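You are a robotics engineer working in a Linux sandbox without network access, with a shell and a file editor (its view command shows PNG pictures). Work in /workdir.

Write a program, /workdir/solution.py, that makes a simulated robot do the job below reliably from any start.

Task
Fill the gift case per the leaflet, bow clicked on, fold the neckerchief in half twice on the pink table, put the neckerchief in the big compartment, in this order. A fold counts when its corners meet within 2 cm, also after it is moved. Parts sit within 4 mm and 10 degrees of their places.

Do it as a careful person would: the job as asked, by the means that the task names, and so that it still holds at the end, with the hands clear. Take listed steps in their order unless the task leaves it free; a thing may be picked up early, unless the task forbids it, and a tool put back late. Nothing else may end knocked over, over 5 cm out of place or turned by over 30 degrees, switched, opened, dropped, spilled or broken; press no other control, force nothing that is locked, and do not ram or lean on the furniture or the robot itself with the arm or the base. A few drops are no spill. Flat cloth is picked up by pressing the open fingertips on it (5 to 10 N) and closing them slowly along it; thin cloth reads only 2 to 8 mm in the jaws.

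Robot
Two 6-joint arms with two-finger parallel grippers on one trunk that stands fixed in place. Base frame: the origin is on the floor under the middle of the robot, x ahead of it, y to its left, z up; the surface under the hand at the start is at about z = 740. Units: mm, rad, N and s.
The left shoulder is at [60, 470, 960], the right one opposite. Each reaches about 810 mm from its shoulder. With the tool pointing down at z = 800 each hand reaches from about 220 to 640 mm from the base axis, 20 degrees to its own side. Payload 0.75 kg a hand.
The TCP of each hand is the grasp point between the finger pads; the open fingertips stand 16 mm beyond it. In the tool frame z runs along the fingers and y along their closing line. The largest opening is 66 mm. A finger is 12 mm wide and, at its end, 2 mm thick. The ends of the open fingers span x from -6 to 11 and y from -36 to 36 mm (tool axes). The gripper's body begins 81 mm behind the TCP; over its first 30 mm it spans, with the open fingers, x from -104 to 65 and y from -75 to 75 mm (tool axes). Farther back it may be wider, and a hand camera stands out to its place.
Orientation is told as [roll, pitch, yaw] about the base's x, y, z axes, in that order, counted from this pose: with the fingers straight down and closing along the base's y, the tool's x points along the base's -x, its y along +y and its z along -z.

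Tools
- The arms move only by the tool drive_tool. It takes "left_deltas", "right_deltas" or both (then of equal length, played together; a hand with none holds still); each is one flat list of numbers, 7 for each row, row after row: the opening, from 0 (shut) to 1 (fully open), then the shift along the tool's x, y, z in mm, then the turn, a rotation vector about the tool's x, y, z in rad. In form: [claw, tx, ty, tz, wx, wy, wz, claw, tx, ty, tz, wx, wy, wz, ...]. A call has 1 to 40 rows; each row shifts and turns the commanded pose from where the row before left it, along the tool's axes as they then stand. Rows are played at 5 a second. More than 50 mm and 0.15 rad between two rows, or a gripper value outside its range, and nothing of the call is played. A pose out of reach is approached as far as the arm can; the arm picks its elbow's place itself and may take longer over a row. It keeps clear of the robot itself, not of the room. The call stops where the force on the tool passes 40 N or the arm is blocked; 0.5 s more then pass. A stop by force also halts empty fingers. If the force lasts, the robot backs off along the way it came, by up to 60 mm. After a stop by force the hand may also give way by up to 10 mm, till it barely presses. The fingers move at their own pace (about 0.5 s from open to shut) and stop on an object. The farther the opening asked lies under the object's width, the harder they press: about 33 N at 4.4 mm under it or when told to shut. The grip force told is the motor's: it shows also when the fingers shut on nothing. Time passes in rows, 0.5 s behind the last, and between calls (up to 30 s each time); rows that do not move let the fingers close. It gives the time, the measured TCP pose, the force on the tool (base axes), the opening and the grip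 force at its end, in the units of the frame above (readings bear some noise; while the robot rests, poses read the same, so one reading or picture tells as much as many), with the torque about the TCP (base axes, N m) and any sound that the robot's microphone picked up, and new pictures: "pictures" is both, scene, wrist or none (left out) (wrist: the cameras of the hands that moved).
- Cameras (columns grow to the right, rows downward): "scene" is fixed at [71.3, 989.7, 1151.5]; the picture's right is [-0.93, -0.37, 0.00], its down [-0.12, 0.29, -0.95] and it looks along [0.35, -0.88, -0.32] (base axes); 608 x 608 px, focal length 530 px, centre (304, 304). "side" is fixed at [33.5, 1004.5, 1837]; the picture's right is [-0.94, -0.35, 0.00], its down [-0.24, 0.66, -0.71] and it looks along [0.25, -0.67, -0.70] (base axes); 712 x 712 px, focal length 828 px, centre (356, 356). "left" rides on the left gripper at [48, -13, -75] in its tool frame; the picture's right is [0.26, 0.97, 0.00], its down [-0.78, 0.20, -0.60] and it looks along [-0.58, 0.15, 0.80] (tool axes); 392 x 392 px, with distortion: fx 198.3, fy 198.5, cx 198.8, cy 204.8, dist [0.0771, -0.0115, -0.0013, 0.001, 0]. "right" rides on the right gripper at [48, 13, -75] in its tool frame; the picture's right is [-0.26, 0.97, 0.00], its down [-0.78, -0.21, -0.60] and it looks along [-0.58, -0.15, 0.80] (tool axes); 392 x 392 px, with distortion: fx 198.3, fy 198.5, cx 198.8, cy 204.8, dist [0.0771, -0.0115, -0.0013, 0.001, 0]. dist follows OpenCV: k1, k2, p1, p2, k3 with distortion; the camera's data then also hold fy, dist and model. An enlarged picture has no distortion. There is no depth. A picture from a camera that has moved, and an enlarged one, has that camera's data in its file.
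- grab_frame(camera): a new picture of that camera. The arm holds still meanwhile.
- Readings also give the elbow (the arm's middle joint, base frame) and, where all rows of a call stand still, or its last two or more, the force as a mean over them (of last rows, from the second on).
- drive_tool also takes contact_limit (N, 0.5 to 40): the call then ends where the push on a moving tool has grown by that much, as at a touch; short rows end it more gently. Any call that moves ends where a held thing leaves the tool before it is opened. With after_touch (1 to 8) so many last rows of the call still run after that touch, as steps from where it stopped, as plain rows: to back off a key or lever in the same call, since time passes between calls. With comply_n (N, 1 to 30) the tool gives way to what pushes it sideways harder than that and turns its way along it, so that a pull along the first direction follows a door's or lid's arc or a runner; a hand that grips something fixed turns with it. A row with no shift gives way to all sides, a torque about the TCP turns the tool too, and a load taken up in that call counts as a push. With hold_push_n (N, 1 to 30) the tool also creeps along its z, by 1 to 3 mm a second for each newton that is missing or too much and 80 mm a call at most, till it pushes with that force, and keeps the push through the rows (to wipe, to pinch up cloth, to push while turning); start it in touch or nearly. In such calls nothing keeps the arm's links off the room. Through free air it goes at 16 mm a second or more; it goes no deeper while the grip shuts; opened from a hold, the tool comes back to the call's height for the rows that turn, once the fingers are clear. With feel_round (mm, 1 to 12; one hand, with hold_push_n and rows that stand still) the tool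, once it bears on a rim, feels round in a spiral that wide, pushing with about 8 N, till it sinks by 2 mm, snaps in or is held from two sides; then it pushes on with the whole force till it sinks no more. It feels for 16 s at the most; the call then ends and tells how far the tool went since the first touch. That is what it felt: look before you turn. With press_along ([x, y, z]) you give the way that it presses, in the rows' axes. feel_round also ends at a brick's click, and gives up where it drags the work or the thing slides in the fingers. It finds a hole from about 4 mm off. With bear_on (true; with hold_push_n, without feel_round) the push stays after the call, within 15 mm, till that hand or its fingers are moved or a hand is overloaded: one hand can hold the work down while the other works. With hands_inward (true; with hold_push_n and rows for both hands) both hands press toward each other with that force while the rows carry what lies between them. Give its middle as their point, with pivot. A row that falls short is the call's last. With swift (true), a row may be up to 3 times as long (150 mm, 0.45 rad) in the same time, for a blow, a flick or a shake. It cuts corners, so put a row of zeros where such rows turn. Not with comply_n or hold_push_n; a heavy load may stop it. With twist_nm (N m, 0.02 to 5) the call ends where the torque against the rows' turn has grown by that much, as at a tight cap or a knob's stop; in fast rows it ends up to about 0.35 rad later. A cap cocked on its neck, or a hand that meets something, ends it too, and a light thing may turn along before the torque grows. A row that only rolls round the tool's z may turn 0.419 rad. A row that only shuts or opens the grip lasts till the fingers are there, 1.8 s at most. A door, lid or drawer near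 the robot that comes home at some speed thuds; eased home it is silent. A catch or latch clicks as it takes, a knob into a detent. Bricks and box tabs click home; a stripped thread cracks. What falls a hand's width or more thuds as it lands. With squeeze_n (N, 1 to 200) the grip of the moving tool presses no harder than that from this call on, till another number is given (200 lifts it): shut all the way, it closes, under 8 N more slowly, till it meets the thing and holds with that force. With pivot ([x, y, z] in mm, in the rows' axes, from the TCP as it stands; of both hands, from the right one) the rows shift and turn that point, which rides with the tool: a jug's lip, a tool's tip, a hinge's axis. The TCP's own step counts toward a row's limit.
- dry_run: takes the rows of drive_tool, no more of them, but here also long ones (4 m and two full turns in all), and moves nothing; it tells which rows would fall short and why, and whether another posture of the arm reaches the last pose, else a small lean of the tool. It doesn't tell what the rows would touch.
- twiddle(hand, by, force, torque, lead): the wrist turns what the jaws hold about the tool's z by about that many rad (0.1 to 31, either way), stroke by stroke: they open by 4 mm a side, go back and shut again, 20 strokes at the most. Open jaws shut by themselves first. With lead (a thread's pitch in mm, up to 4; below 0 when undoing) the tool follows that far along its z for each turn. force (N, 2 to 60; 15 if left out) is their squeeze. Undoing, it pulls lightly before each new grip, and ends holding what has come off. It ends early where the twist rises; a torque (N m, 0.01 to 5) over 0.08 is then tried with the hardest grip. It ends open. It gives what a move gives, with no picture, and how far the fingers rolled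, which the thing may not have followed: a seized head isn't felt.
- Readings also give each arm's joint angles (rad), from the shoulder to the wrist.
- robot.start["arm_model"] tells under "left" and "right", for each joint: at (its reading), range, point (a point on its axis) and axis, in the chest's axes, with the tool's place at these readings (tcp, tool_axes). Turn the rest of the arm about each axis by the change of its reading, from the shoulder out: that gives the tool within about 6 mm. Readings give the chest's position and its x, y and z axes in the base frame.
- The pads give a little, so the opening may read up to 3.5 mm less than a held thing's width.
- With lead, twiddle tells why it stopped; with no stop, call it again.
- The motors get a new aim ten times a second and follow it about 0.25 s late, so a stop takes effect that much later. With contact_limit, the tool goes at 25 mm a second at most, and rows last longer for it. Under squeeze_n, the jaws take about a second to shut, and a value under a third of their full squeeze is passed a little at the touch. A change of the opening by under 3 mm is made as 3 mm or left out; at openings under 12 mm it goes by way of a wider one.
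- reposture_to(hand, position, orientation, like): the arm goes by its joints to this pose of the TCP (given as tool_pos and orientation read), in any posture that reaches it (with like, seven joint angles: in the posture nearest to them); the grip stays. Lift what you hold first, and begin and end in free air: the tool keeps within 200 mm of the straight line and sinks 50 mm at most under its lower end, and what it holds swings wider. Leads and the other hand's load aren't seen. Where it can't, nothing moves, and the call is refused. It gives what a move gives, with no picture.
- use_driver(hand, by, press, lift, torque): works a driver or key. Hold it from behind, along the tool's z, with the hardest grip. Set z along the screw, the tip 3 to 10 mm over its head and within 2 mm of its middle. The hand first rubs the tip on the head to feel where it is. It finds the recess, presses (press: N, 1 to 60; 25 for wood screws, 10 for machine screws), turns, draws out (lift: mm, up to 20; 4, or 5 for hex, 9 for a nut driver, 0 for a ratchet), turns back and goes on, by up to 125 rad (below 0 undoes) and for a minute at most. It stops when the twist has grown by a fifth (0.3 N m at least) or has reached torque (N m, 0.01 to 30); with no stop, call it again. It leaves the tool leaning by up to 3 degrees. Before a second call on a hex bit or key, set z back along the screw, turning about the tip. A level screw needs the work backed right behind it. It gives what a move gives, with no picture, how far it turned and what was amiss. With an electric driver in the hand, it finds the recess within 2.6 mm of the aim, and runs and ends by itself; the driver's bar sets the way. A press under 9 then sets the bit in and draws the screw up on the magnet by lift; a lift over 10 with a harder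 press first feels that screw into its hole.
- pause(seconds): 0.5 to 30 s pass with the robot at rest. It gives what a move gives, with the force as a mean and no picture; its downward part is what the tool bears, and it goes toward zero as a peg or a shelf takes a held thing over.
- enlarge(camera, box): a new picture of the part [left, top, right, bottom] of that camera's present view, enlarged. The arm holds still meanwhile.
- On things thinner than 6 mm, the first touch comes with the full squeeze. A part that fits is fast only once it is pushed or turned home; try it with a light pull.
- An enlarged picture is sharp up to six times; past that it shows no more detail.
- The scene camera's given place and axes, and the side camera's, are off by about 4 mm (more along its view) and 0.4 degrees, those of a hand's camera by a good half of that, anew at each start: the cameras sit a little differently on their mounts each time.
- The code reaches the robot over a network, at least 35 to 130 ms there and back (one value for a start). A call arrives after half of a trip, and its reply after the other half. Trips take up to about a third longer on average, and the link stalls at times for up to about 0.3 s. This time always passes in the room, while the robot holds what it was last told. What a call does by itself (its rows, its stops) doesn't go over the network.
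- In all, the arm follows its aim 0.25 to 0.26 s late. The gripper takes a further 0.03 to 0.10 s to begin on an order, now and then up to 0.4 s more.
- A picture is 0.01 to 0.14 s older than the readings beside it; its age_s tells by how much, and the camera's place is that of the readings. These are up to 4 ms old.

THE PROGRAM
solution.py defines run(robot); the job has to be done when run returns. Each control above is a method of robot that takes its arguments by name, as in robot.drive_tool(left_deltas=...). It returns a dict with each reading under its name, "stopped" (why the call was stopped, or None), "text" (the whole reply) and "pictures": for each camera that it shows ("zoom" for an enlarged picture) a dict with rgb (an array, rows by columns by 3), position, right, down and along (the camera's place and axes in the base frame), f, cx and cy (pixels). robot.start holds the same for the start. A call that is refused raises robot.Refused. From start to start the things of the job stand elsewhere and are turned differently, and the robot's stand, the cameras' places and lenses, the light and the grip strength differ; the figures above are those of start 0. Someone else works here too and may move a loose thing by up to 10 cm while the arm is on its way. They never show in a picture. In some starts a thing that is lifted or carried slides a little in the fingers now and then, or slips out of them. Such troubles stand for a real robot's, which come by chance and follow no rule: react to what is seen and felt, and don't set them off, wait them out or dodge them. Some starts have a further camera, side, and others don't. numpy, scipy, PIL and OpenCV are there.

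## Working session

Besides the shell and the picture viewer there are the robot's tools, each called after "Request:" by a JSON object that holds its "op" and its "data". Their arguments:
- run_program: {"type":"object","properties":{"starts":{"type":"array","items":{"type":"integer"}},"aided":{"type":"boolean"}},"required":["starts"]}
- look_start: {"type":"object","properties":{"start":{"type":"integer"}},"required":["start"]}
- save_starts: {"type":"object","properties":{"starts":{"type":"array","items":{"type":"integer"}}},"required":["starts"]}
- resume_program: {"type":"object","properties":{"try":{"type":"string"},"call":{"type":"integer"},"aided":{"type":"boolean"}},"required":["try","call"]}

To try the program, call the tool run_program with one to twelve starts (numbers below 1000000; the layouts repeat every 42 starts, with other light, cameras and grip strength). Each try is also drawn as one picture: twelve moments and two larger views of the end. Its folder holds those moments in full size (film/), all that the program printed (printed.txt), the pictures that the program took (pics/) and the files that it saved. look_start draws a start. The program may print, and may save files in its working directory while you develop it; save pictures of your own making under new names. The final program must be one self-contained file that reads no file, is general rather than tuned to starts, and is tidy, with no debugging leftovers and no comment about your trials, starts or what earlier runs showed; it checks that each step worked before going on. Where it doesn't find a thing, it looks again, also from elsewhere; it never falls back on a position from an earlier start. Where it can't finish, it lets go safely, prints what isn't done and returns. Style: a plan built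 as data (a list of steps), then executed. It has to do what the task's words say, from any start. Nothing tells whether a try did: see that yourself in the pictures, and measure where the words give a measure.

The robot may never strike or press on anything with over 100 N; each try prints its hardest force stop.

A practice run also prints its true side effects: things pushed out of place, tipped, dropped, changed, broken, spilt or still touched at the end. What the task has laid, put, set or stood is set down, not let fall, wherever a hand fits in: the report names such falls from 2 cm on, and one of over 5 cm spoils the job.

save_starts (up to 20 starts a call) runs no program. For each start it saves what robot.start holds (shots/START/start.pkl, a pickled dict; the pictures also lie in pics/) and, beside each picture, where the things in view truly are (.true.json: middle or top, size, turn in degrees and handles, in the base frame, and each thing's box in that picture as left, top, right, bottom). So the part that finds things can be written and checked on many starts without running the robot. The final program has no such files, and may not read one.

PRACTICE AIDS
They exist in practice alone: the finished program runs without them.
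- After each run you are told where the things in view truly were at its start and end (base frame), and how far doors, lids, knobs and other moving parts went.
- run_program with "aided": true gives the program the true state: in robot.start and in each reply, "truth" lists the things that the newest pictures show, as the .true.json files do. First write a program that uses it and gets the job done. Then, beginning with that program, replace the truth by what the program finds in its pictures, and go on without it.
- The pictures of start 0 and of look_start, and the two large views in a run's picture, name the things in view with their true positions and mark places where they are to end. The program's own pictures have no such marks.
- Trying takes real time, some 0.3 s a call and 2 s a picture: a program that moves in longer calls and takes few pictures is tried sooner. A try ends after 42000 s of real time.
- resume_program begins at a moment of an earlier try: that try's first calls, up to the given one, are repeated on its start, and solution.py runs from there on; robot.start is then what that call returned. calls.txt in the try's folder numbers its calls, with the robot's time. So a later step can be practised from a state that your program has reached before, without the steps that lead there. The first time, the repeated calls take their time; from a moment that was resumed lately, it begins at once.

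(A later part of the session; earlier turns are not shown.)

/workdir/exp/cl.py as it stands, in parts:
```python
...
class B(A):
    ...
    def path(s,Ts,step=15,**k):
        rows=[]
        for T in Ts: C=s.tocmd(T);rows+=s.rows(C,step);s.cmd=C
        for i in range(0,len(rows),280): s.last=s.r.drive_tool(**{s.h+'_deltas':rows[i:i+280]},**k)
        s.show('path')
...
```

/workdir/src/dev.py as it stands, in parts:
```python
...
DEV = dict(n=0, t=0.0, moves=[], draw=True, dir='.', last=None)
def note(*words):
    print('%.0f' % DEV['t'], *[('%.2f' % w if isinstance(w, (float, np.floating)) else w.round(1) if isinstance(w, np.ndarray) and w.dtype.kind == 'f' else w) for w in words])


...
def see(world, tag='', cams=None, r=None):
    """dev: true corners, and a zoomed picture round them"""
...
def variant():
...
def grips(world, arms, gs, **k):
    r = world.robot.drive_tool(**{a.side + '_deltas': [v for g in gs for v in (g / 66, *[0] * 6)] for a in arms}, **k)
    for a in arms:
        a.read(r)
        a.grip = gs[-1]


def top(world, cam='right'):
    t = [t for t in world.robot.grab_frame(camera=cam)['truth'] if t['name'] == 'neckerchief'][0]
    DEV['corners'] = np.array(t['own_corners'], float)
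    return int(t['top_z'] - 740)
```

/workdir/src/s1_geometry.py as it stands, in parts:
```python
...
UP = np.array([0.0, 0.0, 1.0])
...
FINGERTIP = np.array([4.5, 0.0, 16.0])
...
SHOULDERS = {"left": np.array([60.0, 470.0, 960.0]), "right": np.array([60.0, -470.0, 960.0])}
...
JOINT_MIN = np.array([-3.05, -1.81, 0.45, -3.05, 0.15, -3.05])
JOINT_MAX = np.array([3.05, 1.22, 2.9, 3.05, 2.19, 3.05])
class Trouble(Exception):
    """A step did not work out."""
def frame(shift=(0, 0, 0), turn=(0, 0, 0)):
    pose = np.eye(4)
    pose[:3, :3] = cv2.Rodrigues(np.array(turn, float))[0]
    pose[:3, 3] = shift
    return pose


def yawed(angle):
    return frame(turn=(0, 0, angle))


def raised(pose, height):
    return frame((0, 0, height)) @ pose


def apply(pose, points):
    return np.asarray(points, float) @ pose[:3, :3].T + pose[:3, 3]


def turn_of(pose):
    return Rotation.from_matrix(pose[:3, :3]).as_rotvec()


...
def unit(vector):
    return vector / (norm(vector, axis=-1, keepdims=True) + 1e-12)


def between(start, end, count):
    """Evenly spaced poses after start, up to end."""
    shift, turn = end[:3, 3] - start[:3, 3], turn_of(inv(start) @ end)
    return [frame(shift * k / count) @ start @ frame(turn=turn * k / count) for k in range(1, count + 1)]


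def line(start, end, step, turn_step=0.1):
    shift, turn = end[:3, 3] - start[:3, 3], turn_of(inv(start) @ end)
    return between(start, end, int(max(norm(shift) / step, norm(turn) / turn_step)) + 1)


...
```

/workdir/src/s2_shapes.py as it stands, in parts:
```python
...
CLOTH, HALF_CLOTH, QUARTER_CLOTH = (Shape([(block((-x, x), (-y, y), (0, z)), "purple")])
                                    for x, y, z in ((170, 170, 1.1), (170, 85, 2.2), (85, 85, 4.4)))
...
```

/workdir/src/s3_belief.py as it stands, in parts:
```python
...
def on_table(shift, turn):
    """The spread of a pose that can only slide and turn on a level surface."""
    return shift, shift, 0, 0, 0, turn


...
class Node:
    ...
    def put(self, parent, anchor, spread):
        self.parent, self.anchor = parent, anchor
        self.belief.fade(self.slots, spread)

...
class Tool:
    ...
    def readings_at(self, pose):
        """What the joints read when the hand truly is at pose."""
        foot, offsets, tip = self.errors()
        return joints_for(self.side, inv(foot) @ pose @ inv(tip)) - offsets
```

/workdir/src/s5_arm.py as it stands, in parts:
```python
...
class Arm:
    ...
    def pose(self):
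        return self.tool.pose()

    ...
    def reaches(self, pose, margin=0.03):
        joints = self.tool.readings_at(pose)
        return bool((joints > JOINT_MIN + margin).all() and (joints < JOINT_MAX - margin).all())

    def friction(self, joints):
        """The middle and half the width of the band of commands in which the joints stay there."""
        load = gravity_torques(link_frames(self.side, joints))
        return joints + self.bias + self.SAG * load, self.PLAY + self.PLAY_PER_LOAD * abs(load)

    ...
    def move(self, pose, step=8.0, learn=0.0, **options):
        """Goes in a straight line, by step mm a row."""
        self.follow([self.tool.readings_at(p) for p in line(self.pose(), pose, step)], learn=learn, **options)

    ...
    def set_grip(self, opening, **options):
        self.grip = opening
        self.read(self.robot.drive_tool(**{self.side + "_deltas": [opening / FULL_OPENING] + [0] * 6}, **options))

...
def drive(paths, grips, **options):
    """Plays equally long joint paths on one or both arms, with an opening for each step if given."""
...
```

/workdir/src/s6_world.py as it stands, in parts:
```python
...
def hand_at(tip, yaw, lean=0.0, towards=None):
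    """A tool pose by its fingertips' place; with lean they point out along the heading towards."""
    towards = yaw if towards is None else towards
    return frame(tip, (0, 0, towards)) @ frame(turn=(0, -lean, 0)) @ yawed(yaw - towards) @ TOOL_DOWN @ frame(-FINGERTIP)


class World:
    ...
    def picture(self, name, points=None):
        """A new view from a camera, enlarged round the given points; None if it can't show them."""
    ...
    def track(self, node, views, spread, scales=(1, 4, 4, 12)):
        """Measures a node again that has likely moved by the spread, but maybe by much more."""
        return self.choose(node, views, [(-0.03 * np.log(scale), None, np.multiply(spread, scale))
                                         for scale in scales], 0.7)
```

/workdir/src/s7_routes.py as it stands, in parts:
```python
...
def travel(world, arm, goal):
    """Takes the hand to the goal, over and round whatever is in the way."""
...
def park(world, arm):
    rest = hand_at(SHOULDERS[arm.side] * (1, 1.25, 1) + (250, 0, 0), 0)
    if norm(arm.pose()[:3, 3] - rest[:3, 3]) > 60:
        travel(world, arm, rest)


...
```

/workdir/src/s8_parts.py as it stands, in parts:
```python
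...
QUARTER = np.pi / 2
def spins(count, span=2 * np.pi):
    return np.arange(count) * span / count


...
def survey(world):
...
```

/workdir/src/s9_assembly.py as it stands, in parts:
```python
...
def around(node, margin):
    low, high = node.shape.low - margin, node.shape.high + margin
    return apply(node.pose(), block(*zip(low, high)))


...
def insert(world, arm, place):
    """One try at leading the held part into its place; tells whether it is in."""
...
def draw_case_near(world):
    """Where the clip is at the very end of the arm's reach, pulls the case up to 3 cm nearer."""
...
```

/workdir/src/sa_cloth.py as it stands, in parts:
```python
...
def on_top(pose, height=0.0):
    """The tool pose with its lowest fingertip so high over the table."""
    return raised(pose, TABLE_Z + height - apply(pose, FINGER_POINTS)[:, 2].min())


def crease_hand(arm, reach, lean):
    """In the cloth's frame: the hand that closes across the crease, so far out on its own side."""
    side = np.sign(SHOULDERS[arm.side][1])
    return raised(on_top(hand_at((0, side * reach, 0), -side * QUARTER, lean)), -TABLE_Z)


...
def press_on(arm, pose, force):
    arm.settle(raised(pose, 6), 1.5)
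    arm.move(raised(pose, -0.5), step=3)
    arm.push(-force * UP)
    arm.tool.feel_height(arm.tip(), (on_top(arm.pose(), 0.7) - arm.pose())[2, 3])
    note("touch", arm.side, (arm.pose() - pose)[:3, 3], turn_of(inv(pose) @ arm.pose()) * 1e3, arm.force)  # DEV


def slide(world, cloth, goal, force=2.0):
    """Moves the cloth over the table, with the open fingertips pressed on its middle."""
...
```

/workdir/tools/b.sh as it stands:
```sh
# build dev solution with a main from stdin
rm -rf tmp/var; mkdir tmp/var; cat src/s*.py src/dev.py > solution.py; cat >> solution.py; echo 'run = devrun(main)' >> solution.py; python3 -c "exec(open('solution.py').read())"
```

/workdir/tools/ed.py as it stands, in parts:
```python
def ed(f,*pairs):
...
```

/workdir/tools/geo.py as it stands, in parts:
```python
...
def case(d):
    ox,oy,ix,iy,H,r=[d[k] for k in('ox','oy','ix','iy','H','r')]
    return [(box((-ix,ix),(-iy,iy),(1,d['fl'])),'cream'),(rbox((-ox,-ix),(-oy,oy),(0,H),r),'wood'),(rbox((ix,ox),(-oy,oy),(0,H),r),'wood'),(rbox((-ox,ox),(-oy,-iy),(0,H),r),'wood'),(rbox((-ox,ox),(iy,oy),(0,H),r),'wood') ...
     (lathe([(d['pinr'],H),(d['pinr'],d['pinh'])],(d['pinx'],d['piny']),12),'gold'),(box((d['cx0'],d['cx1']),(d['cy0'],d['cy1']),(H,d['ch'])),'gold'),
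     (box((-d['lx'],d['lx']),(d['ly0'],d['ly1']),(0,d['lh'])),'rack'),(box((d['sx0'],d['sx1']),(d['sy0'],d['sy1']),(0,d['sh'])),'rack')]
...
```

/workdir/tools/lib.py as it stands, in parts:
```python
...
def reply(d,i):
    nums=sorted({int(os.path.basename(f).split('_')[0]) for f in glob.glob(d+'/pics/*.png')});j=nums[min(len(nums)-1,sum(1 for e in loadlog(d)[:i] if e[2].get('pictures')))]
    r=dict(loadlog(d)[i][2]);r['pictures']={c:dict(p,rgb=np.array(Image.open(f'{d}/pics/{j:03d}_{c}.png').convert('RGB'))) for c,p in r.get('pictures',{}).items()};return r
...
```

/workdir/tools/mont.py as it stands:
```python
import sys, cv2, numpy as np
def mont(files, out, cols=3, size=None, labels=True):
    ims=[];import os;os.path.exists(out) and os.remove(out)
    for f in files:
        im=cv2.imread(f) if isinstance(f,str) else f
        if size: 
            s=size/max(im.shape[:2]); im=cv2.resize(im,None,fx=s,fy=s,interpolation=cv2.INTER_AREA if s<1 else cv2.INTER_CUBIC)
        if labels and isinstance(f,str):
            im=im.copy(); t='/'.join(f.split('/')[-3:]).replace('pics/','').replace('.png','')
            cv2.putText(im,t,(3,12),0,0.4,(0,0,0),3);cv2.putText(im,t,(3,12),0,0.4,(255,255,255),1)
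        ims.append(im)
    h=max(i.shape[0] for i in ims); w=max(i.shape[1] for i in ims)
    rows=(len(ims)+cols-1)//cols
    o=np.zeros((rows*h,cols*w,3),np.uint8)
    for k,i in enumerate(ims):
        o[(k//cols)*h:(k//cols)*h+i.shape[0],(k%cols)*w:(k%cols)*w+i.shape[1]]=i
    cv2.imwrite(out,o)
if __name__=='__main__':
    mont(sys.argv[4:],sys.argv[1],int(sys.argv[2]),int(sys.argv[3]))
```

```bash
cd /workdir; cat tmp/main2.py; echo -----; cat tmp/main5.py; ls runs | tail -20
```

```text
def variant():
    for k in range(99):
        try:
            os.mkdir('/workdir/tmp/var/%d' % k); return k
        except FileExistsError: pass

def grips(world, arms, gs, **k):
    r = world.robot.drive_tool(**{a.side + '_deltas': [v for g in gs for v in (g / 66, *[0] * 6)] for a in arms}, **k)
    for a in arms: a.read(r); a.grip = gs[-1]

def fold(world, cloth, v, tag):
    L, R = world.arms['left'], world.arms['right']
    half = cloth.shape.high[1]
    goal = frame((390, min(world.case.pose()[1, 3] - 107 - 15, 20) - half, 740))
    k = min(spins(4 if half > 100 else 2), key=lambda a: abs(turn_of(cloth.pose() @ yawed(a))[2]))
    cloth.anchor = cloth.anchor @ yawed(k)
    slide(world, cloth, goal)
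    inset = 12
    H = {}
    for a in (R, L):
        lean = next(l for l in np.radians(np.arange(15 if half > 100 else 28, 60, 2)) if all(a.reaches(goal @ frame(s) @ crease_hand(a, half - inset, l), 0.06) for s in ((5, 0, 0), (0, 0, 60), (-40, 0, 165))))
        H[a] = crease_hand(a, half - inset, lean); a.grip = 66
        note('lean', a.side, np.degrees(lean))
        travel(world, a, within_reach(a, raised(goal @ H[a], 90)))
    views = [world.picture(n) for n in ('left', 'right')] + [world.picture(n, around(cloth, 30)) for n in world.fixed_cameras]
    note('track', world.track(cloth, [x for x in views if x], on_table(2, 0.01)), (inv(goal) @ cloth.pose())[:2, 3], np.degrees(turn_of(cloth.pose())[2]))
    see(world, tag + 'slid')
    B = cloth.pose()
    op = 48 if v == 3 else 66
    for a in H:
        a.grip = op; a.move(raised(B @ H[a], 25), step=15); press_on(a, B @ H[a], 0.5 if v == 4 else 3)
    box = apply(B, centred(80, 30, 30) - (0, half - inset, 0))
    close = lambda a, b: np.linspace(a, b, int(abs(a - b) / 3.3) + 1)[1:]
    if v == 1:
        grips(world, [R], close(op, 0), squeeze_n=200); see(world, tag + 'one', ['right']); grips(world, [L], close(op, 0), squeeze_n=200)
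    elif v == 2:
        grips(world, H, close(op, 30), squeeze_n=200); see(world, tag + 'one', ['right']); grips(world, H, close(30, 60)); grips(world, H, close(60, 0))
    elif v == 5:
        for gs in np.split(np.linspace(op, 0, 13)[1:], 4):
            grips(world, H, gs, squeeze_n=200); see(world, tag + 'part', ['right'])
    else:
        grips(world, H, close(op, 0), squeeze_n=200)
    see(world, tag + 'pinch', ['right', 'left'])
    sh = lambda *s: glide({a: B @ frame(s) @ h for a, h in H.items()})
    sh(0, 0, 60); sh(-40, 0, 160); sh(-130, 0, 160); see(world, tag + 'hang')
    sh(-120, 0, 135); sh(20, 0, 12); see(world, tag + 'laid')
    grips(world, H, [10, 20, 20])
    sh(35, 0, 20)
    glide({a: within_reach(a, raised(a.pose(), 110)) for a in H})
    c = see(world, tag + 'free')
    note('GAPS', [int(norm(c[i] - c[j])) for i, j in itertools.combinations(range(4), 2)])
    cloth.shape = HALF_CLOTH if half > 100 else QUARTER_CLOTH
    cloth.put(None, B @ frame((-35, 0, 0), (0, 0, QUARTER)), on_table(10, 0.05))
    views = [world.picture(n) for n in ('left', 'right')] + [world.picture(n, around(cloth, 30)) for n in world.fixed_cameras]
    note('track', world.track(cloth, [x for x in views if x], on_table(2, 0.01)), (inv(B) @ cloth.pose())[:2, 3], np.degrees(turn_of(cloth.pose())[2]))
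    park(world, L)

def main(robot):
    v = variant(); note('VARIANT', v)
    world = World(robot); DEV['draw'] = False
    survey(world)
    cloth = next(n for n in world.things if n.name == 'neckerchief')
    see(world)
    fold(world, cloth, v, '1'); fold(world, cloth, v, '2')
-----
def main(robot):
    v = variant()
    world = World(robot); DEV['draw'] = False
    survey(world)
    R = world.arms['right']
    cloth = next(n for n in world.things if n.name == 'neckerchief')
    cloth.anchor = cloth.anchor @ yawed(min(spins(4), key=lambda a: abs(turn_of(cloth.pose() @ yawed(a))[2])))
    def look(tag):
        view = world.picture('right'); t = [t for t in DEV['truth'] if t['name'] == 'neckerchief'][0]
        c = np.array(t['own_corners'], float); d = c - DEV['corners']; DEV['corners'] = c; DEV['k'] += 1
        cv2.imwrite('t%02d_%s.jpg' % (DEV['k'], tag), np.uint8(np.clip(view.rgb[70:270, 90:310, ::-1], 0, 255)))
        note('TEST', tag, 'top', int(t['top_z'] - 740), 'op', R.tool.opening, 'F', int(R.force[2]), int(norm(d,axis=1).max()))
        return int(t['top_z'] - 740)
    c = see(world); M = cloth.pose() @ inv(frame((*c.mean(0)[:2], 740), (0, 0, heading(c[2] - c[1] + c[3] - c[0]))))
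    R.grip = 66; travel(world, R, raised(cloth.pose() @ crease_hand(R, 160, 0), 30))
    def E(side, x, y=0):
        c = DEV['corners']; a, b = c[side], c[side + 1]; return M @ frame((*((a + b) / 2)[:2], 740), (0, 0, heading(b - a))) @ frame((x, y, 0))
    def H(roll, op, y, z=0):
        h = frame((0, y, 0), (np.radians(roll), 0, 0)) @ frame((0, op / 2, 0)) @ hand_at((0, 0, 0), 0)
        return raised(h, z)
    P = E(1, 0, -40) @ crease_hand(R, 0, 0); R.move(raised(P, 20)); press_on(R, P, 2)
    # roll, opening, push before closing, travel of the outer finger while closing
    T = [(1.5, 60, 0, 30), (5, 40, 0, 40), (15, 20, 40, 0), (30, 20, 40, 0), (42, 20, 40, 0), (1.5, 36, 0, 18)]
    for k, (side, x) in enumerate(((1, 0), (0, 0), (1, 105), (0, -105), (1, -105), (0, 105))):
        roll, op, pre, adv = T[(k + 2 * v) % 6]; B = E(side, x, -8); tag = 'r%d_%d' % (roll, op)
        R.move(raised(R.pose(), 25), step=15); R.grip = op; travel(world, R, B @ H(roll, op, 0, 20)); R.settle(B @ H(roll, op, 0, 6), 1.5)
        R.move(B @ H(roll, op, 0, -2), step=2); z = (R.pose() - B @ H(roll, op, 0))[2, 3]; note('TEST z', z, R.force); z -= 0.6
        if pre:
            for ys in np.split(np.linspace(0, pre, 11)[1:], 2):
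                R.follow([R.tool.readings_at(B @ H(roll, op, y, z)) for y in ys]); look(tag + 'push')
        n = op // 4; ops = np.linspace(op, 0, n + 1)[1:]
        R.follow([R.tool.readings_at(B @ H(roll, o, pre + adv * (1 - o / op), z)) for o in ops], ops); look(tag + 'shut')
        try:
            R.move(B @ H(roll, 0, pre + adv - 25, 40)); look(tag + 'lift')
            R.move(B @ H(roll, 0, -5, 5))
        except Trouble: pass
        R.set_grip(20); R.move(frame(-20 * B[:3, 1] + 30 * UP) @ R.pose()); look(tag + 'off')
026_start13
027_start0
027_start1
027_start15
027_start3
027_start6
027_start7
028_start0
028_start15
029_start0
029_start1
029_start15
029_start7
030_start1
030_start23
030_start25
030_start7
031_start0
031_start15
031_start7
```

View /workdir/start0/pics/000_side.png

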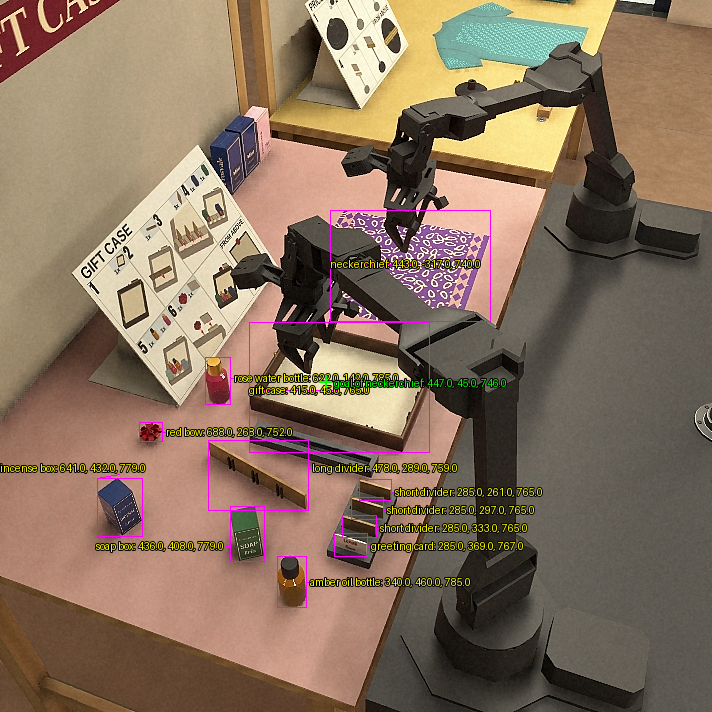

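```bash
cd /workdir; ls runs/031_start0 runs/027_start3 | head -70; python3 tools/mont.py tmp/m.png 6 220 runs/031_start0/t*r1_*.jpg runs/031_start15/t*r1_*.jpg runs/031_start7/t*r1_*.jpg; cat tmp/main4.py | tail -32; cat tmp/main3.py | tail -40
```

```text
runs/027_start3:
c01_.jpg
c02_1slid.jpg
c03_1part.jpg
c04_1part.jpg
c05_1part.jpg
c06_1part.jpg
c07_1pinch.jpg
c08_1pinch.jpg
c09_1hang.jpg
c10_1laid.jpg
c11_1free.jpg
c12_2slid.jpg
c13_2part.jpg
c14_2part.jpg
c15_2part.jpg
c16_2part.jpg
c17_2pinch.jpg
c18_2pinch.jpg
c19_2hang.jpg
c20_2laid.jpg
c21_2free.jpg
calls.txt
film
film.png
log.pkl
moves.pkl
out.txt
pics
printed.txt
shots.pkl
solution.py

runs/031_start0:
c01_.jpg
calls.txt
film
film.png
log.pkl
moves.pkl
out.txt
pics
printed.txt
shots.pkl
solution.py
t02_r15_20push.jpg
t03_r15_20push.jpg
t04_r15_20shut.jpg
t05_r15_20lift.jpg
t06_r15_20off.jpg
t07_r30_20push.jpg
t08_r30_20push.jpg
t09_r30_20shut.jpg
t10_r30_20lift.jpg
t11_r30_20off.jpg
t12_r42_20push.jpg
t13_r42_20push.jpg
t14_r42_20shut.jpg
t15_r42_20lift.jpg
t16_r42_20off.jpg
t17_r1_36shut.jpg
t18_r1_36lift.jpg
t19_r1_36off.jpg
t20_r1_60shut.jpg
t21_r1_60lift.jpg
t22_r1_60off.jpg
    def down(P, op, f=4):
        R.move(raised(R.pose(), 25), step=15); R.grip = op; travel(world, R, raised(P, 20)); R.settle(raised(P, 6), 1.5); R.move(raised(P, -0.5), step=3); R.push(-f * UP)
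    P = E(0, -40) @ crease_hand(R, 0, 0); R.move(raised(P, 20)); press_on(R, P, 4)
    shut = lambda op, n=10: np.linspace(op, 0, n + 1)[1:]
    if v == 0:
        for roll in (0, 30, 55):
            # lower finger at the origin, upper finger over the cloth
            H = frame(turn=(np.radians(roll + 3), 0, 0)) @ frame((0, 33, 0)) @ hand_at((0, 0, 0), 0)
            P = low(E(0, -10) @ H, 66); down(P, 66, 2); d = E(0)[:3, 1]
            R.push(-2 * UP, [frame(d * s) @ P for s in range(3, 31, 3)]); look('push%d' % roll)
            R.move(frame(d * 40 + 8 * UP) @ P, step=2); look('lift%d' % roll)
        P = E(0, 20) @ on_top(hand_at((0, 0, 0), 0), -740); down(P, 66)
        for gs in np.split(shut(66, 12), 3): grips(world, [R], gs); look('straddle')
    if v == 1:
        for x in (0, 110, -110):
            P = E(x, 14) @ crease_hand(R, 0, 0); down(P, 66, 0)
            R.read(robot.drive_tool(right_deltas=[u for g in [66] * 6 + list(shut(66)) for u in (g / 66, *[0] * 6)], hold_push_n=8)); R.grip = 0; look('hold')
            grips(world, [R], [20, 40, 66]); R.move(raised(R.pose(), 40)); R.resync(); look('off')
    if v == 2:
        for x in (0, 110, -110):
            P = E(x, 14) @ crease_hand(R, 0, 0); down(P, 66)
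            grips(world, [R], [0, 0, 0]); look('fast')
            for k in range(3):
                if R.tool.opening > 1: break
                down(P, 30); grips(world, [R], shut(30, 6)); look('again')
            grips(world, [R], [20, 40, 66]); R.move(raised(R.pose(), 40)); look('off')
    if v == 3:
        for x in (0, 110, -110):
            P = E(x, 14) @ crease_hand(R, 0, 0); down(P, 12)
            grips(world, [R], np.linspace(12, 66, 10)[1:]); look('spread')
            for gs in np.split(shut(66, 12), 2): grips(world, [R], gs); look('close')
            grips(world, [R], [20, 40, 66]); R.move(raised(R.pose(), 40)); look('off')
    """outward distance of the cloth's edge from the fingertips' line, at table level, for several places across"""
    tip = apply(P, FINGERTIP) * (1, 1, 0) + 740 * UP; out = unit(P[:3, 0] * (1, 1, 0)); ac = P[:3, 1] * (1, 1, 0)
    s = np.arange(-25, 25, 0.5)
    pts = tip + s[None, :, None] * out + np.arange(-16, 17, 2)[:, None, None] * ac
    p = view.chance(view.project(pts), 'purple', 'table') > 0.5
    return np.array([s[np.flatnonzero(r)[-1]] if r.any() else -25 for r in p])

def main(robot):
    v = variant()
    world = World(robot); DEV['draw'] = False
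    survey(world)
    R = world.arms['right']
    cloth = next(n for n in world.things if n.name == 'neckerchief')
    cloth.anchor = cloth.anchor @ yawed(min(spins(4), key=lambda a: abs(turn_of(cloth.pose() @ yawed(a))[2])))
    def look(tag=None):
        view = world.picture('right'); t = [t for t in DEV['truth'] if t['name'] == 'neckerchief'][0]
        DEV['corners'] = np.array(t['own_corners'], float)
        if tag: cv2.imwrite(tag + '.jpg', np.clip(view.rgb[80:260, 100:300, ::-1], 0, 255))
        return view, int(t['top_z'] - 740)
    c = see(world); M = cloth.pose() @ inv(frame((*c.mean(0)[:2], 740), (0, 0, heading(c[2] - c[1] + c[3] - c[0]))))
    R.grip = 62; travel(world, R, raised(cloth.pose() @ crease_hand(R, 160, 0), 30))
    inset = (0, 9, 0, 9)[v]
    for x0 in (110, 45, -20, -85):
        for k in range(6):
            x = x0 + 3 * k; c = DEV['corners']
            if v != 2 or k == 0:
                P = M @ frame((*c[1][:2], 740), (0, 0, heading(c[0] - c[1]) - QUARTER)) @ frame((170 + x, 0, 0)) @ crease_hand(R, -inset, 0)
                R.grip = 40 if v == 2 else 62; R.move(raised(P, 12), step=20, learn=0.5)
                view, t0 = look(); e = np.percentile(edge_profile(view, R.pose()), 70)
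                P = frame(P[:3, 0] * (e - inset + (R.pose() - P)[:3, 3] @ P[:3, 0])) @ P
                press_on(R, P, 4)
            if v == 2: grips(world, [R], [50, 56, 62, 66] if k else [46, 52, 58, 62])
            grips(world, [R], [56, 50, 44])
            if v == 3: R.push(-4 * UP, [P @ frame(FINGERTIP) @ yawed(a) @ frame(-FINGERTIP) for a in (.1, .2, .3, .2, .1, 0, -.1, -.2, -.3, -.2, -.1, 0)])
            view, t1 = look('t%d_%d' % (110 - x0, k)); e = edge_profile(view, R.pose()) - inset
            up = e[5:12].max() < -3
            note('TEST', 'x', x, 'top', t0, t1, 'edge', e[::2].round().astype(int), 'UP' if up else '')
            grips(world, [R], [50, 56, 62])
            if v != 2 or up or k == 5: R.move(raised(R.pose(), 22), step=12)
            if up: break
```

View /workdir/tmp/m.png

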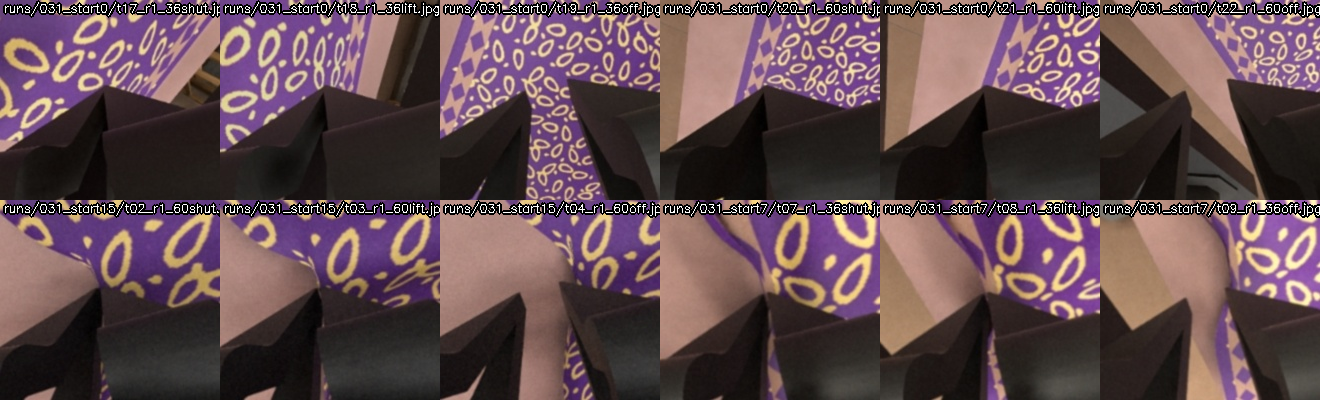

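```bash
cd /workdir; python3 tools/mont.py tmp/m2.png 5 300 runs/027_start3/c0[2-9]*.jpg runs/027_start3/c1[0-2]*.jpg runs/027_start3/c1[6-9]*.jpg
```

```text
(no output)
```

View /workdir/tmp/m2.png

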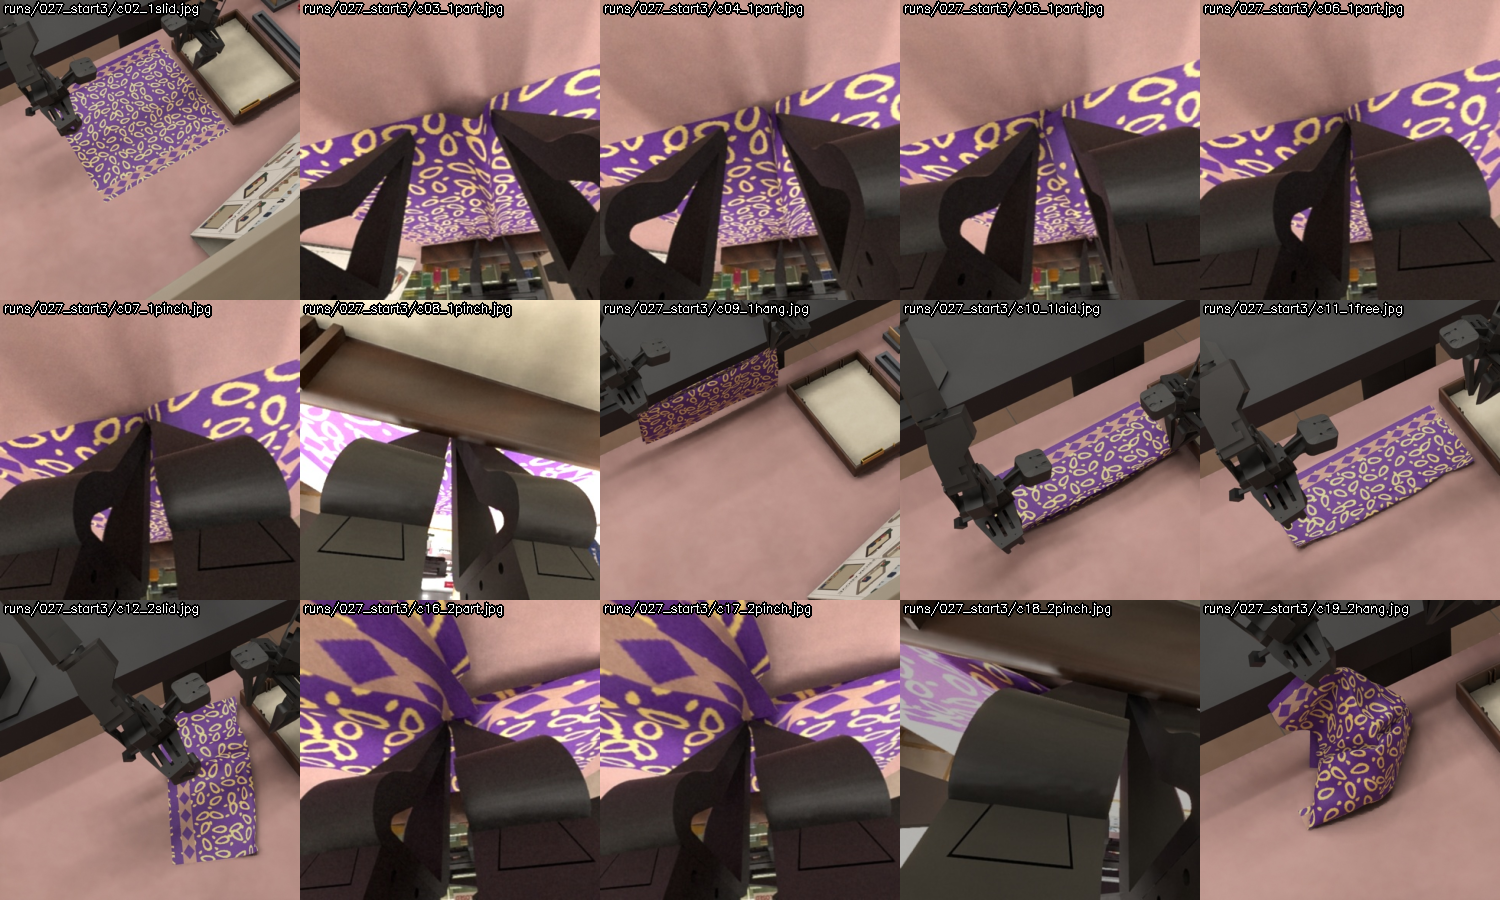

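```bash
cd /workdir; grep -h STOP runs/0[23]*/out.txt | sed -E 's/[0-9.-]+/N/g' | cut -c1-420 | sort | uniq -c | sort -rn | head -8; sed -n 22,62p src/s4_vision.py; cat tools/ed.py
```

```text
     22 N STOP None ['right hand out of reach, approached as far as the arm can: row N (row N: joint N at its end (N is at the shoulder); short by N mm and N rad)', "right joints allow a turn about the tool's z of: [N, N]"]
      9 N STOP None ["right hand out of reach, approached as far as the arm can: row N (row N: the arm would meet the robot's body; short by N mm and N rad)", "right joints allow a turn about the tool's z of: [N, N]"]
      4 N STOP None ['right hand out of reach, approached as far as the arm can: row N (row N: joint N, N at its end (N is at the shoulder); short by N mm and N rad)', "right joints allow a turn about the tool's z of: [N, N]"]
      2 N STOP stopped in row N (left hand): the held thing left the tool; the commanded pose is now the measured one ["left joints allow a turn about the tool's z of: [N, N]", "right joints allow a turn about the tool's z of: [N, N]", 'stopped in row N (left hand): the held thing left the tool; the commanded pose is now the measured one']
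      2 N STOP None ["right hand out of reach, approached as far as the arm can: row N (row N: the arm can't take that pose from this posture; short by N mm and N rad)", "right joints allow a turn about the tool's z of: [N, N]"]
      1 N STOP stopped in row N (right hand): the held thing left the tool; the commanded pose is now the measured one ["right joints allow a turn about the tool's z of: [N, N]", 'stopped in row N (right hand): the held thing left the tool; the commanded pose is now the measured one']
      1 N STOP stopped in row N (right hand): the force on the tool passed its limit at N N (the readings are from after the stop); the commanded pose is now the measured one ["right joints allow a turn about the tool's z of: [N, N]", 'stops so far: N, the hardest at N N', 'stopped in row N (right hand): the force on the tool passed its limit at N N (the readings are from after the stop); the commanded pose is now the measur
      1 N STOP stopped in row N (left hand): the held thing left the tool; the commanded pose is now the measured one ["left joints allow a turn about the tool's z of: [N, N]", 'stopped in row N (left hand): the held thing left the tool; the commanded pose is now the measured one']


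class View:
    """A picture, balanced on the table's colour, with the camera that took it."""
    STRANGE = 0.0002  # the likeness of any pixel to colours that are not listed

    def __init__(self, picture, camera, balance=1.0, arms=()):
        self.camera, self.pose, self.arms = camera, camera.pose(), list(arms)
        self.rgb = cv2.GaussianBlur((np.asarray(picture["rgb"]) * balance).astype(np.float32), (0, 0), 0.7)
        self.size = np.array(self.rgb.shape[1::-1])
        self.focal = np.array([picture["f"], picture.get("fy", picture["f"])])
        self.centre = np.array([picture["cx"], picture["cy"]]) - 0.5
        self.distortion = np.array(picture.get("dist", np.zeros(5)), float)
        self.tints, self.masks = tint(self.rgb), {}

    def keep(self):
        """Unties a hand camera's view from the arm, so that it stays of use when that moves on."""
        self.camera = copy.copy(self.camera)
        tool = self.camera.parent = copy.copy(self.camera.parent)
        tool.wobble = tool.belief.clone(tool.wobble)
        return self

    def project(self, points):
        local = apply(inv(self.pose), points)
        x, y = np.moveaxis(local[..., :2] / np.maximum(local[..., 2:], 1e-3), -1, 0)
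        k1, k2, p1, p2, _ = self.distortion
        r2 = np.minimum(x * x + y * y, 3)
        gain = 1 + k1 * r2 + k2 * r2 * r2 + np.clip(2 * (p1 * y + p2 * x), -0.1, 0.1)
        return np.stack([x * gain + p2 * r2, y * gain + p1 * r2], -1) * self.focal + self.centre

    def rays(self, pixels):
        flat = (np.asarray(pixels, float) - self.centre) / self.focal
        if self.distortion.any():
            flat = cv2.undistortPoints(flat[:, None], np.eye(3), self.distortion)[:, 0]
        return unit(np.c_[flat, np.ones(len(flat))]) @ self.pose[:3, :3].T

    def shows(self, pixels, margin=0):
        return ((pixels > margin) & (pixels < self.size - 1 - margin)).all(-1)

    def grid(self, count):
        steps = (np.arange(count) + 0.5) / count
def ed(f,*pairs):
    import glob
    f=glob.glob(f'src/{f}*')[0];s=open(f).read()
    for a,b in zip(pairs[::2],pairs[1::2]):
        if isinstance(a,tuple):
            assert s.count(a[0])==1,(s.count(a[0]),a[0]);i=s.index(a[0]);j=s.index(a[1],i+1) if a[1] else len(s);s=s[:i]+b+s[j:]
        else:
            assert s.count(a)==1,(s.count(a),a);s=s.replace(a,b)
    open(f,'w').write(s)
```

```bash
cd /workdir; grep -h "TEST r1_" runs/031_start15/out.txt runs/031_start7/out.txt; python3 - <<'E'
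import sys; sys.path.insert(0,'tools')
from ed import ed
ed('s5', '''        if reply["stopped"] or "now the measured one" in reply["text"]:
            for moved in rows:
                moved.command = moved.tool.joints
            raise Trouble("the arm was stopped")''','''        if reply["stopped"] or "now the measured one" in reply["text"] or "out of reach" in reply["text"]:
            for moved in rows:
                moved.command, moved.in_step = moved.tool.joints, False
            raise Trouble("the arm was stopped")''',
'''        self.command = self.tool.joints

    def read''','''        self.command, self.in_step = self.tool.joints, False

    def read''',
'''        self.command = np.clip(self.friction(self.tool.joints)[0], JOINT_MIN, JOINT_MAX)
''','''        self.command, self.in_step = np.clip(self.friction(self.tool.joints)[0], JOINT_MIN, JOINT_MAX), True
''')
E
cat >> src/sa_cloth.py <<'E'


def lean_into_reach(arm, pose):
    """The pose, leaned about its fingertips away from the shoulder as little as it takes."""
    tip = apply(pose, FINGERTIP)
    axis = unit(np.cross(tip - SHOULDERS[arm.side], UP))
    for lean in np.arange(0, 1.3, 0.02):
        if arm.reaches(frame(tip, axis * lean) @ frame(-tip) @ pose, 0.07):
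            return frame(tip, axis * lean) @ frame(-tip) @ pose
    raise Trouble("out of reach")


def carry(holds, stations, step=14.0):
    """Takes the hands through stations of the cloth's frame; on the first leg they come to their holds in it."""
    legs = [line(start, end, step, step / 200) for start, end in zip(stations, stations[1:])]
    paths, to_tip = {}, frame(FINGERTIP)
    for arm, hold in holds.items():
        tips = between(inv(stations[0]) @ arm.pose() @ to_tip, hold @ to_tip, len(legs[0]))
        poses = [pose @ tips[min(k, len(tips) - 1)] @ inv(to_tip) for k, pose in enumerate(sum(legs, []))]
        paths[arm] = [arm.tool.readings_at(lean_into_reach(arm, pose)) for pose in poses]
    drive(paths, {})
E
cat > tmp/main6.py <<'E'
close = lambda a, b=0: np.r_[np.linspace(a, b, int(abs(a - b) / 3.6) + 1)[1:], b]
def local(tip, yaw, lean=0, roll=0):
    return frame(tip, (0, 0, yaw)) @ frame(turn=(roll, 0, 0)) @ raised(on_top(hand_at((0, 0, 0), 0, lean)), -740)

def locate(world, cloth, B):
    views = [world.picture(n) for n in ('left', 'right')] + [world.picture(n, around(cloth, 30)) for n in world.fixed_cameras]
    note('track', world.track(cloth, [x for x in views if x], on_table(2, 0.01)), (inv(B) @ cloth.pose())[:2, 3], np.degrees(turn_of(cloth.pose())[2]))
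    return cloth.pose()

def shot(world, tag):
    c = np.array([a.tip() for a in world.arms.values() if a.tip()[2] < 950] or [DEV['corners'].mean(0)])
    return see(world, tag, ['scene'], np.r_[DEV['corners'] + 25, DEV['corners'] - 25, c + 60, c - 60, c - (0, 0, 1) * (c - 740)])

def take_crease(world, cloth, v, tag):
    L, R = world.arms['left'], world.arms['right']
    half, B = cloth.shape.high[1], cloth.pose()
    op, out, yaw, lop, tent = [(36, 8, 0, 40, 50), (36, 8, 0, 40, 50), (28, 10, 0, 50, 80), (44, 8, 0.78, 40, 50)][v % 4]
    lean = next(l for l in np.radians(np.arange(24, 60, 2)) if L.reaches(B @ frame((0, -15, 30)) @ crease_hand(L, half - 12, l), 0.07))
    HL = crease_hand(L, half - 12, lean)
    HR = local((0, -half - out + op / 2 * np.cos(yaw), 0), yaw, 0, np.radians(1.2))
    L.grip, R.grip = lop, op
    travel(world, R, raised(B @ HR, 90)); travel(world, L, lean_into_reach(L, raised(B @ HL, 90)))
    B = locate(world, cloth, B); top(world); shot(world, tag + 'flat')
    for k in range(3):
        R.grip = op; R.move(raised(B @ HR, 25), step=15); press_on(R, B @ HR, 4)
        grips(world, [R], close(op), squeeze_n=200); note('TEST right', R.tool.opening, top(world), (inv(B) @ np.r_[R.tip(), 1])[:3])
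        if R.tool.opening > 0.5: break
        R.move(raised(R.pose(), 20))
    inset = op * np.cos(yaw) - out
    B = B @ frame((0, min(0, apply(inv(B), R.tip())[1] + half - inset) * 0.6, 0))
    shot(world, tag + 'right')
    HR = local((0, -half + inset, 0), yaw)
    span = 2 * half - 12 - inset
    for k in range(3):
        L.grip = lop; L.move(raised(B @ HL, 20), step=15); press_on(L, B @ HL, 4)
        h = tent * half / 170 + 20 * k
        R.move(B @ local((0, half - 12 - np.sqrt(span ** 2 - h * h), h), yaw)); shot(world, tag + 'tent')
        grips(world, [L], close(lop), squeeze_n=200); note('TEST left', L.tool.opening, np.degrees(lean))
        if L.tool.opening > 0.5: break
    if v % 4 == 1:
        R.move(raised(B @ HR, 4)); R.set_grip(14); R.move(B @ frame((0, -25, 8)) @ HR); R.move(raised(R.pose(), 40)); shot(world, tag + 'ridge')
        HR = crease_hand(R, half - 12, 0 if half > 100 else 0.45); R.grip = lop
        R.move(raised(B @ HR, 40)); press_on(R, B @ HR, 4); grips(world, [R], close(lop)); note('TEST again', R.tool.opening)
    return B, {L: crease_hand(L, half - 12, 0 if half > 100 else 0.45), R: HR}

def lay(world, holds, A, B, tag):
    high = raised(A, 185); start = B @ frame((-175, 0, 185))
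    carry(holds, [A, raised(A, 60), high]); carry(holds, [high, start]); top(world); shot(world, tag + 'hang')
    carry(holds, [start, B @ frame((-160, 0, 160)), B @ frame((-120, 0, 135)), raised(B, 10)], 10); top(world); shot(world, tag + 'laid')
    grips(world, holds, [10, 20, 20])
    carry(holds, [raised(B, 10), B @ frame((12, 0, 22)), B @ frame((12, 0, 120))])
    c = shot(world, tag + 'free')
    note('GAPS', [int(norm(c[i] - c[j])) for i, j in itertools.combinations(range(4), 2)])

def main(robot):
    v = variant()
    world = World(robot); DEV['draw'] = False
    survey(world); draw_case_near(world); park(world, world.arms['left'])
    cloth = next(n for n in world.things if n.name == 'neckerchief')
    cloth.anchor = cloth.anchor @ yawed(min(spins(4), key=lambda a: abs(turn_of(cloth.pose() @ yawed(a))[2])))
    edge = min(world.case.pose()[1, 3] - 107 - 22, 20)
    slide(world, cloth, frame((390, edge - 170, 740)))
    A, holds = take_crease(world, cloth, v, '1')
    B = frame((415, edge - 8, 740), (0, 0, QUARTER))
    lay(world, holds, A, B, '1')
    cloth.shape = HALF_CLOTH; cloth.put(None, B @ frame((-80, 0, 0), (0, 0, -QUARTER)), on_table(10, 0.05))
    locate(world, cloth, cloth.pose())
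    A, holds = take_crease(world, cloth, v, '2')
    B = frame((440, A[1, 3], 740))
    lay(world, holds, A, B, '2')
E
sh tools/b.sh < tmp/main6.py
```

```text
98 TEST r1_60shut top 43 op 1.90 F 12 46
100 TEST r1_60lift top 47 op 1.90 F -2 34
105 TEST r1_60off top 33 op 19.80 F -2 9
114 TEST r1_36shut top 25 op 1.80 F 13 36
116 TEST r1_36lift top 41 op 1.60 F -2 37
121 TEST r1_36off top 17 op 19.50 F -2 8
```

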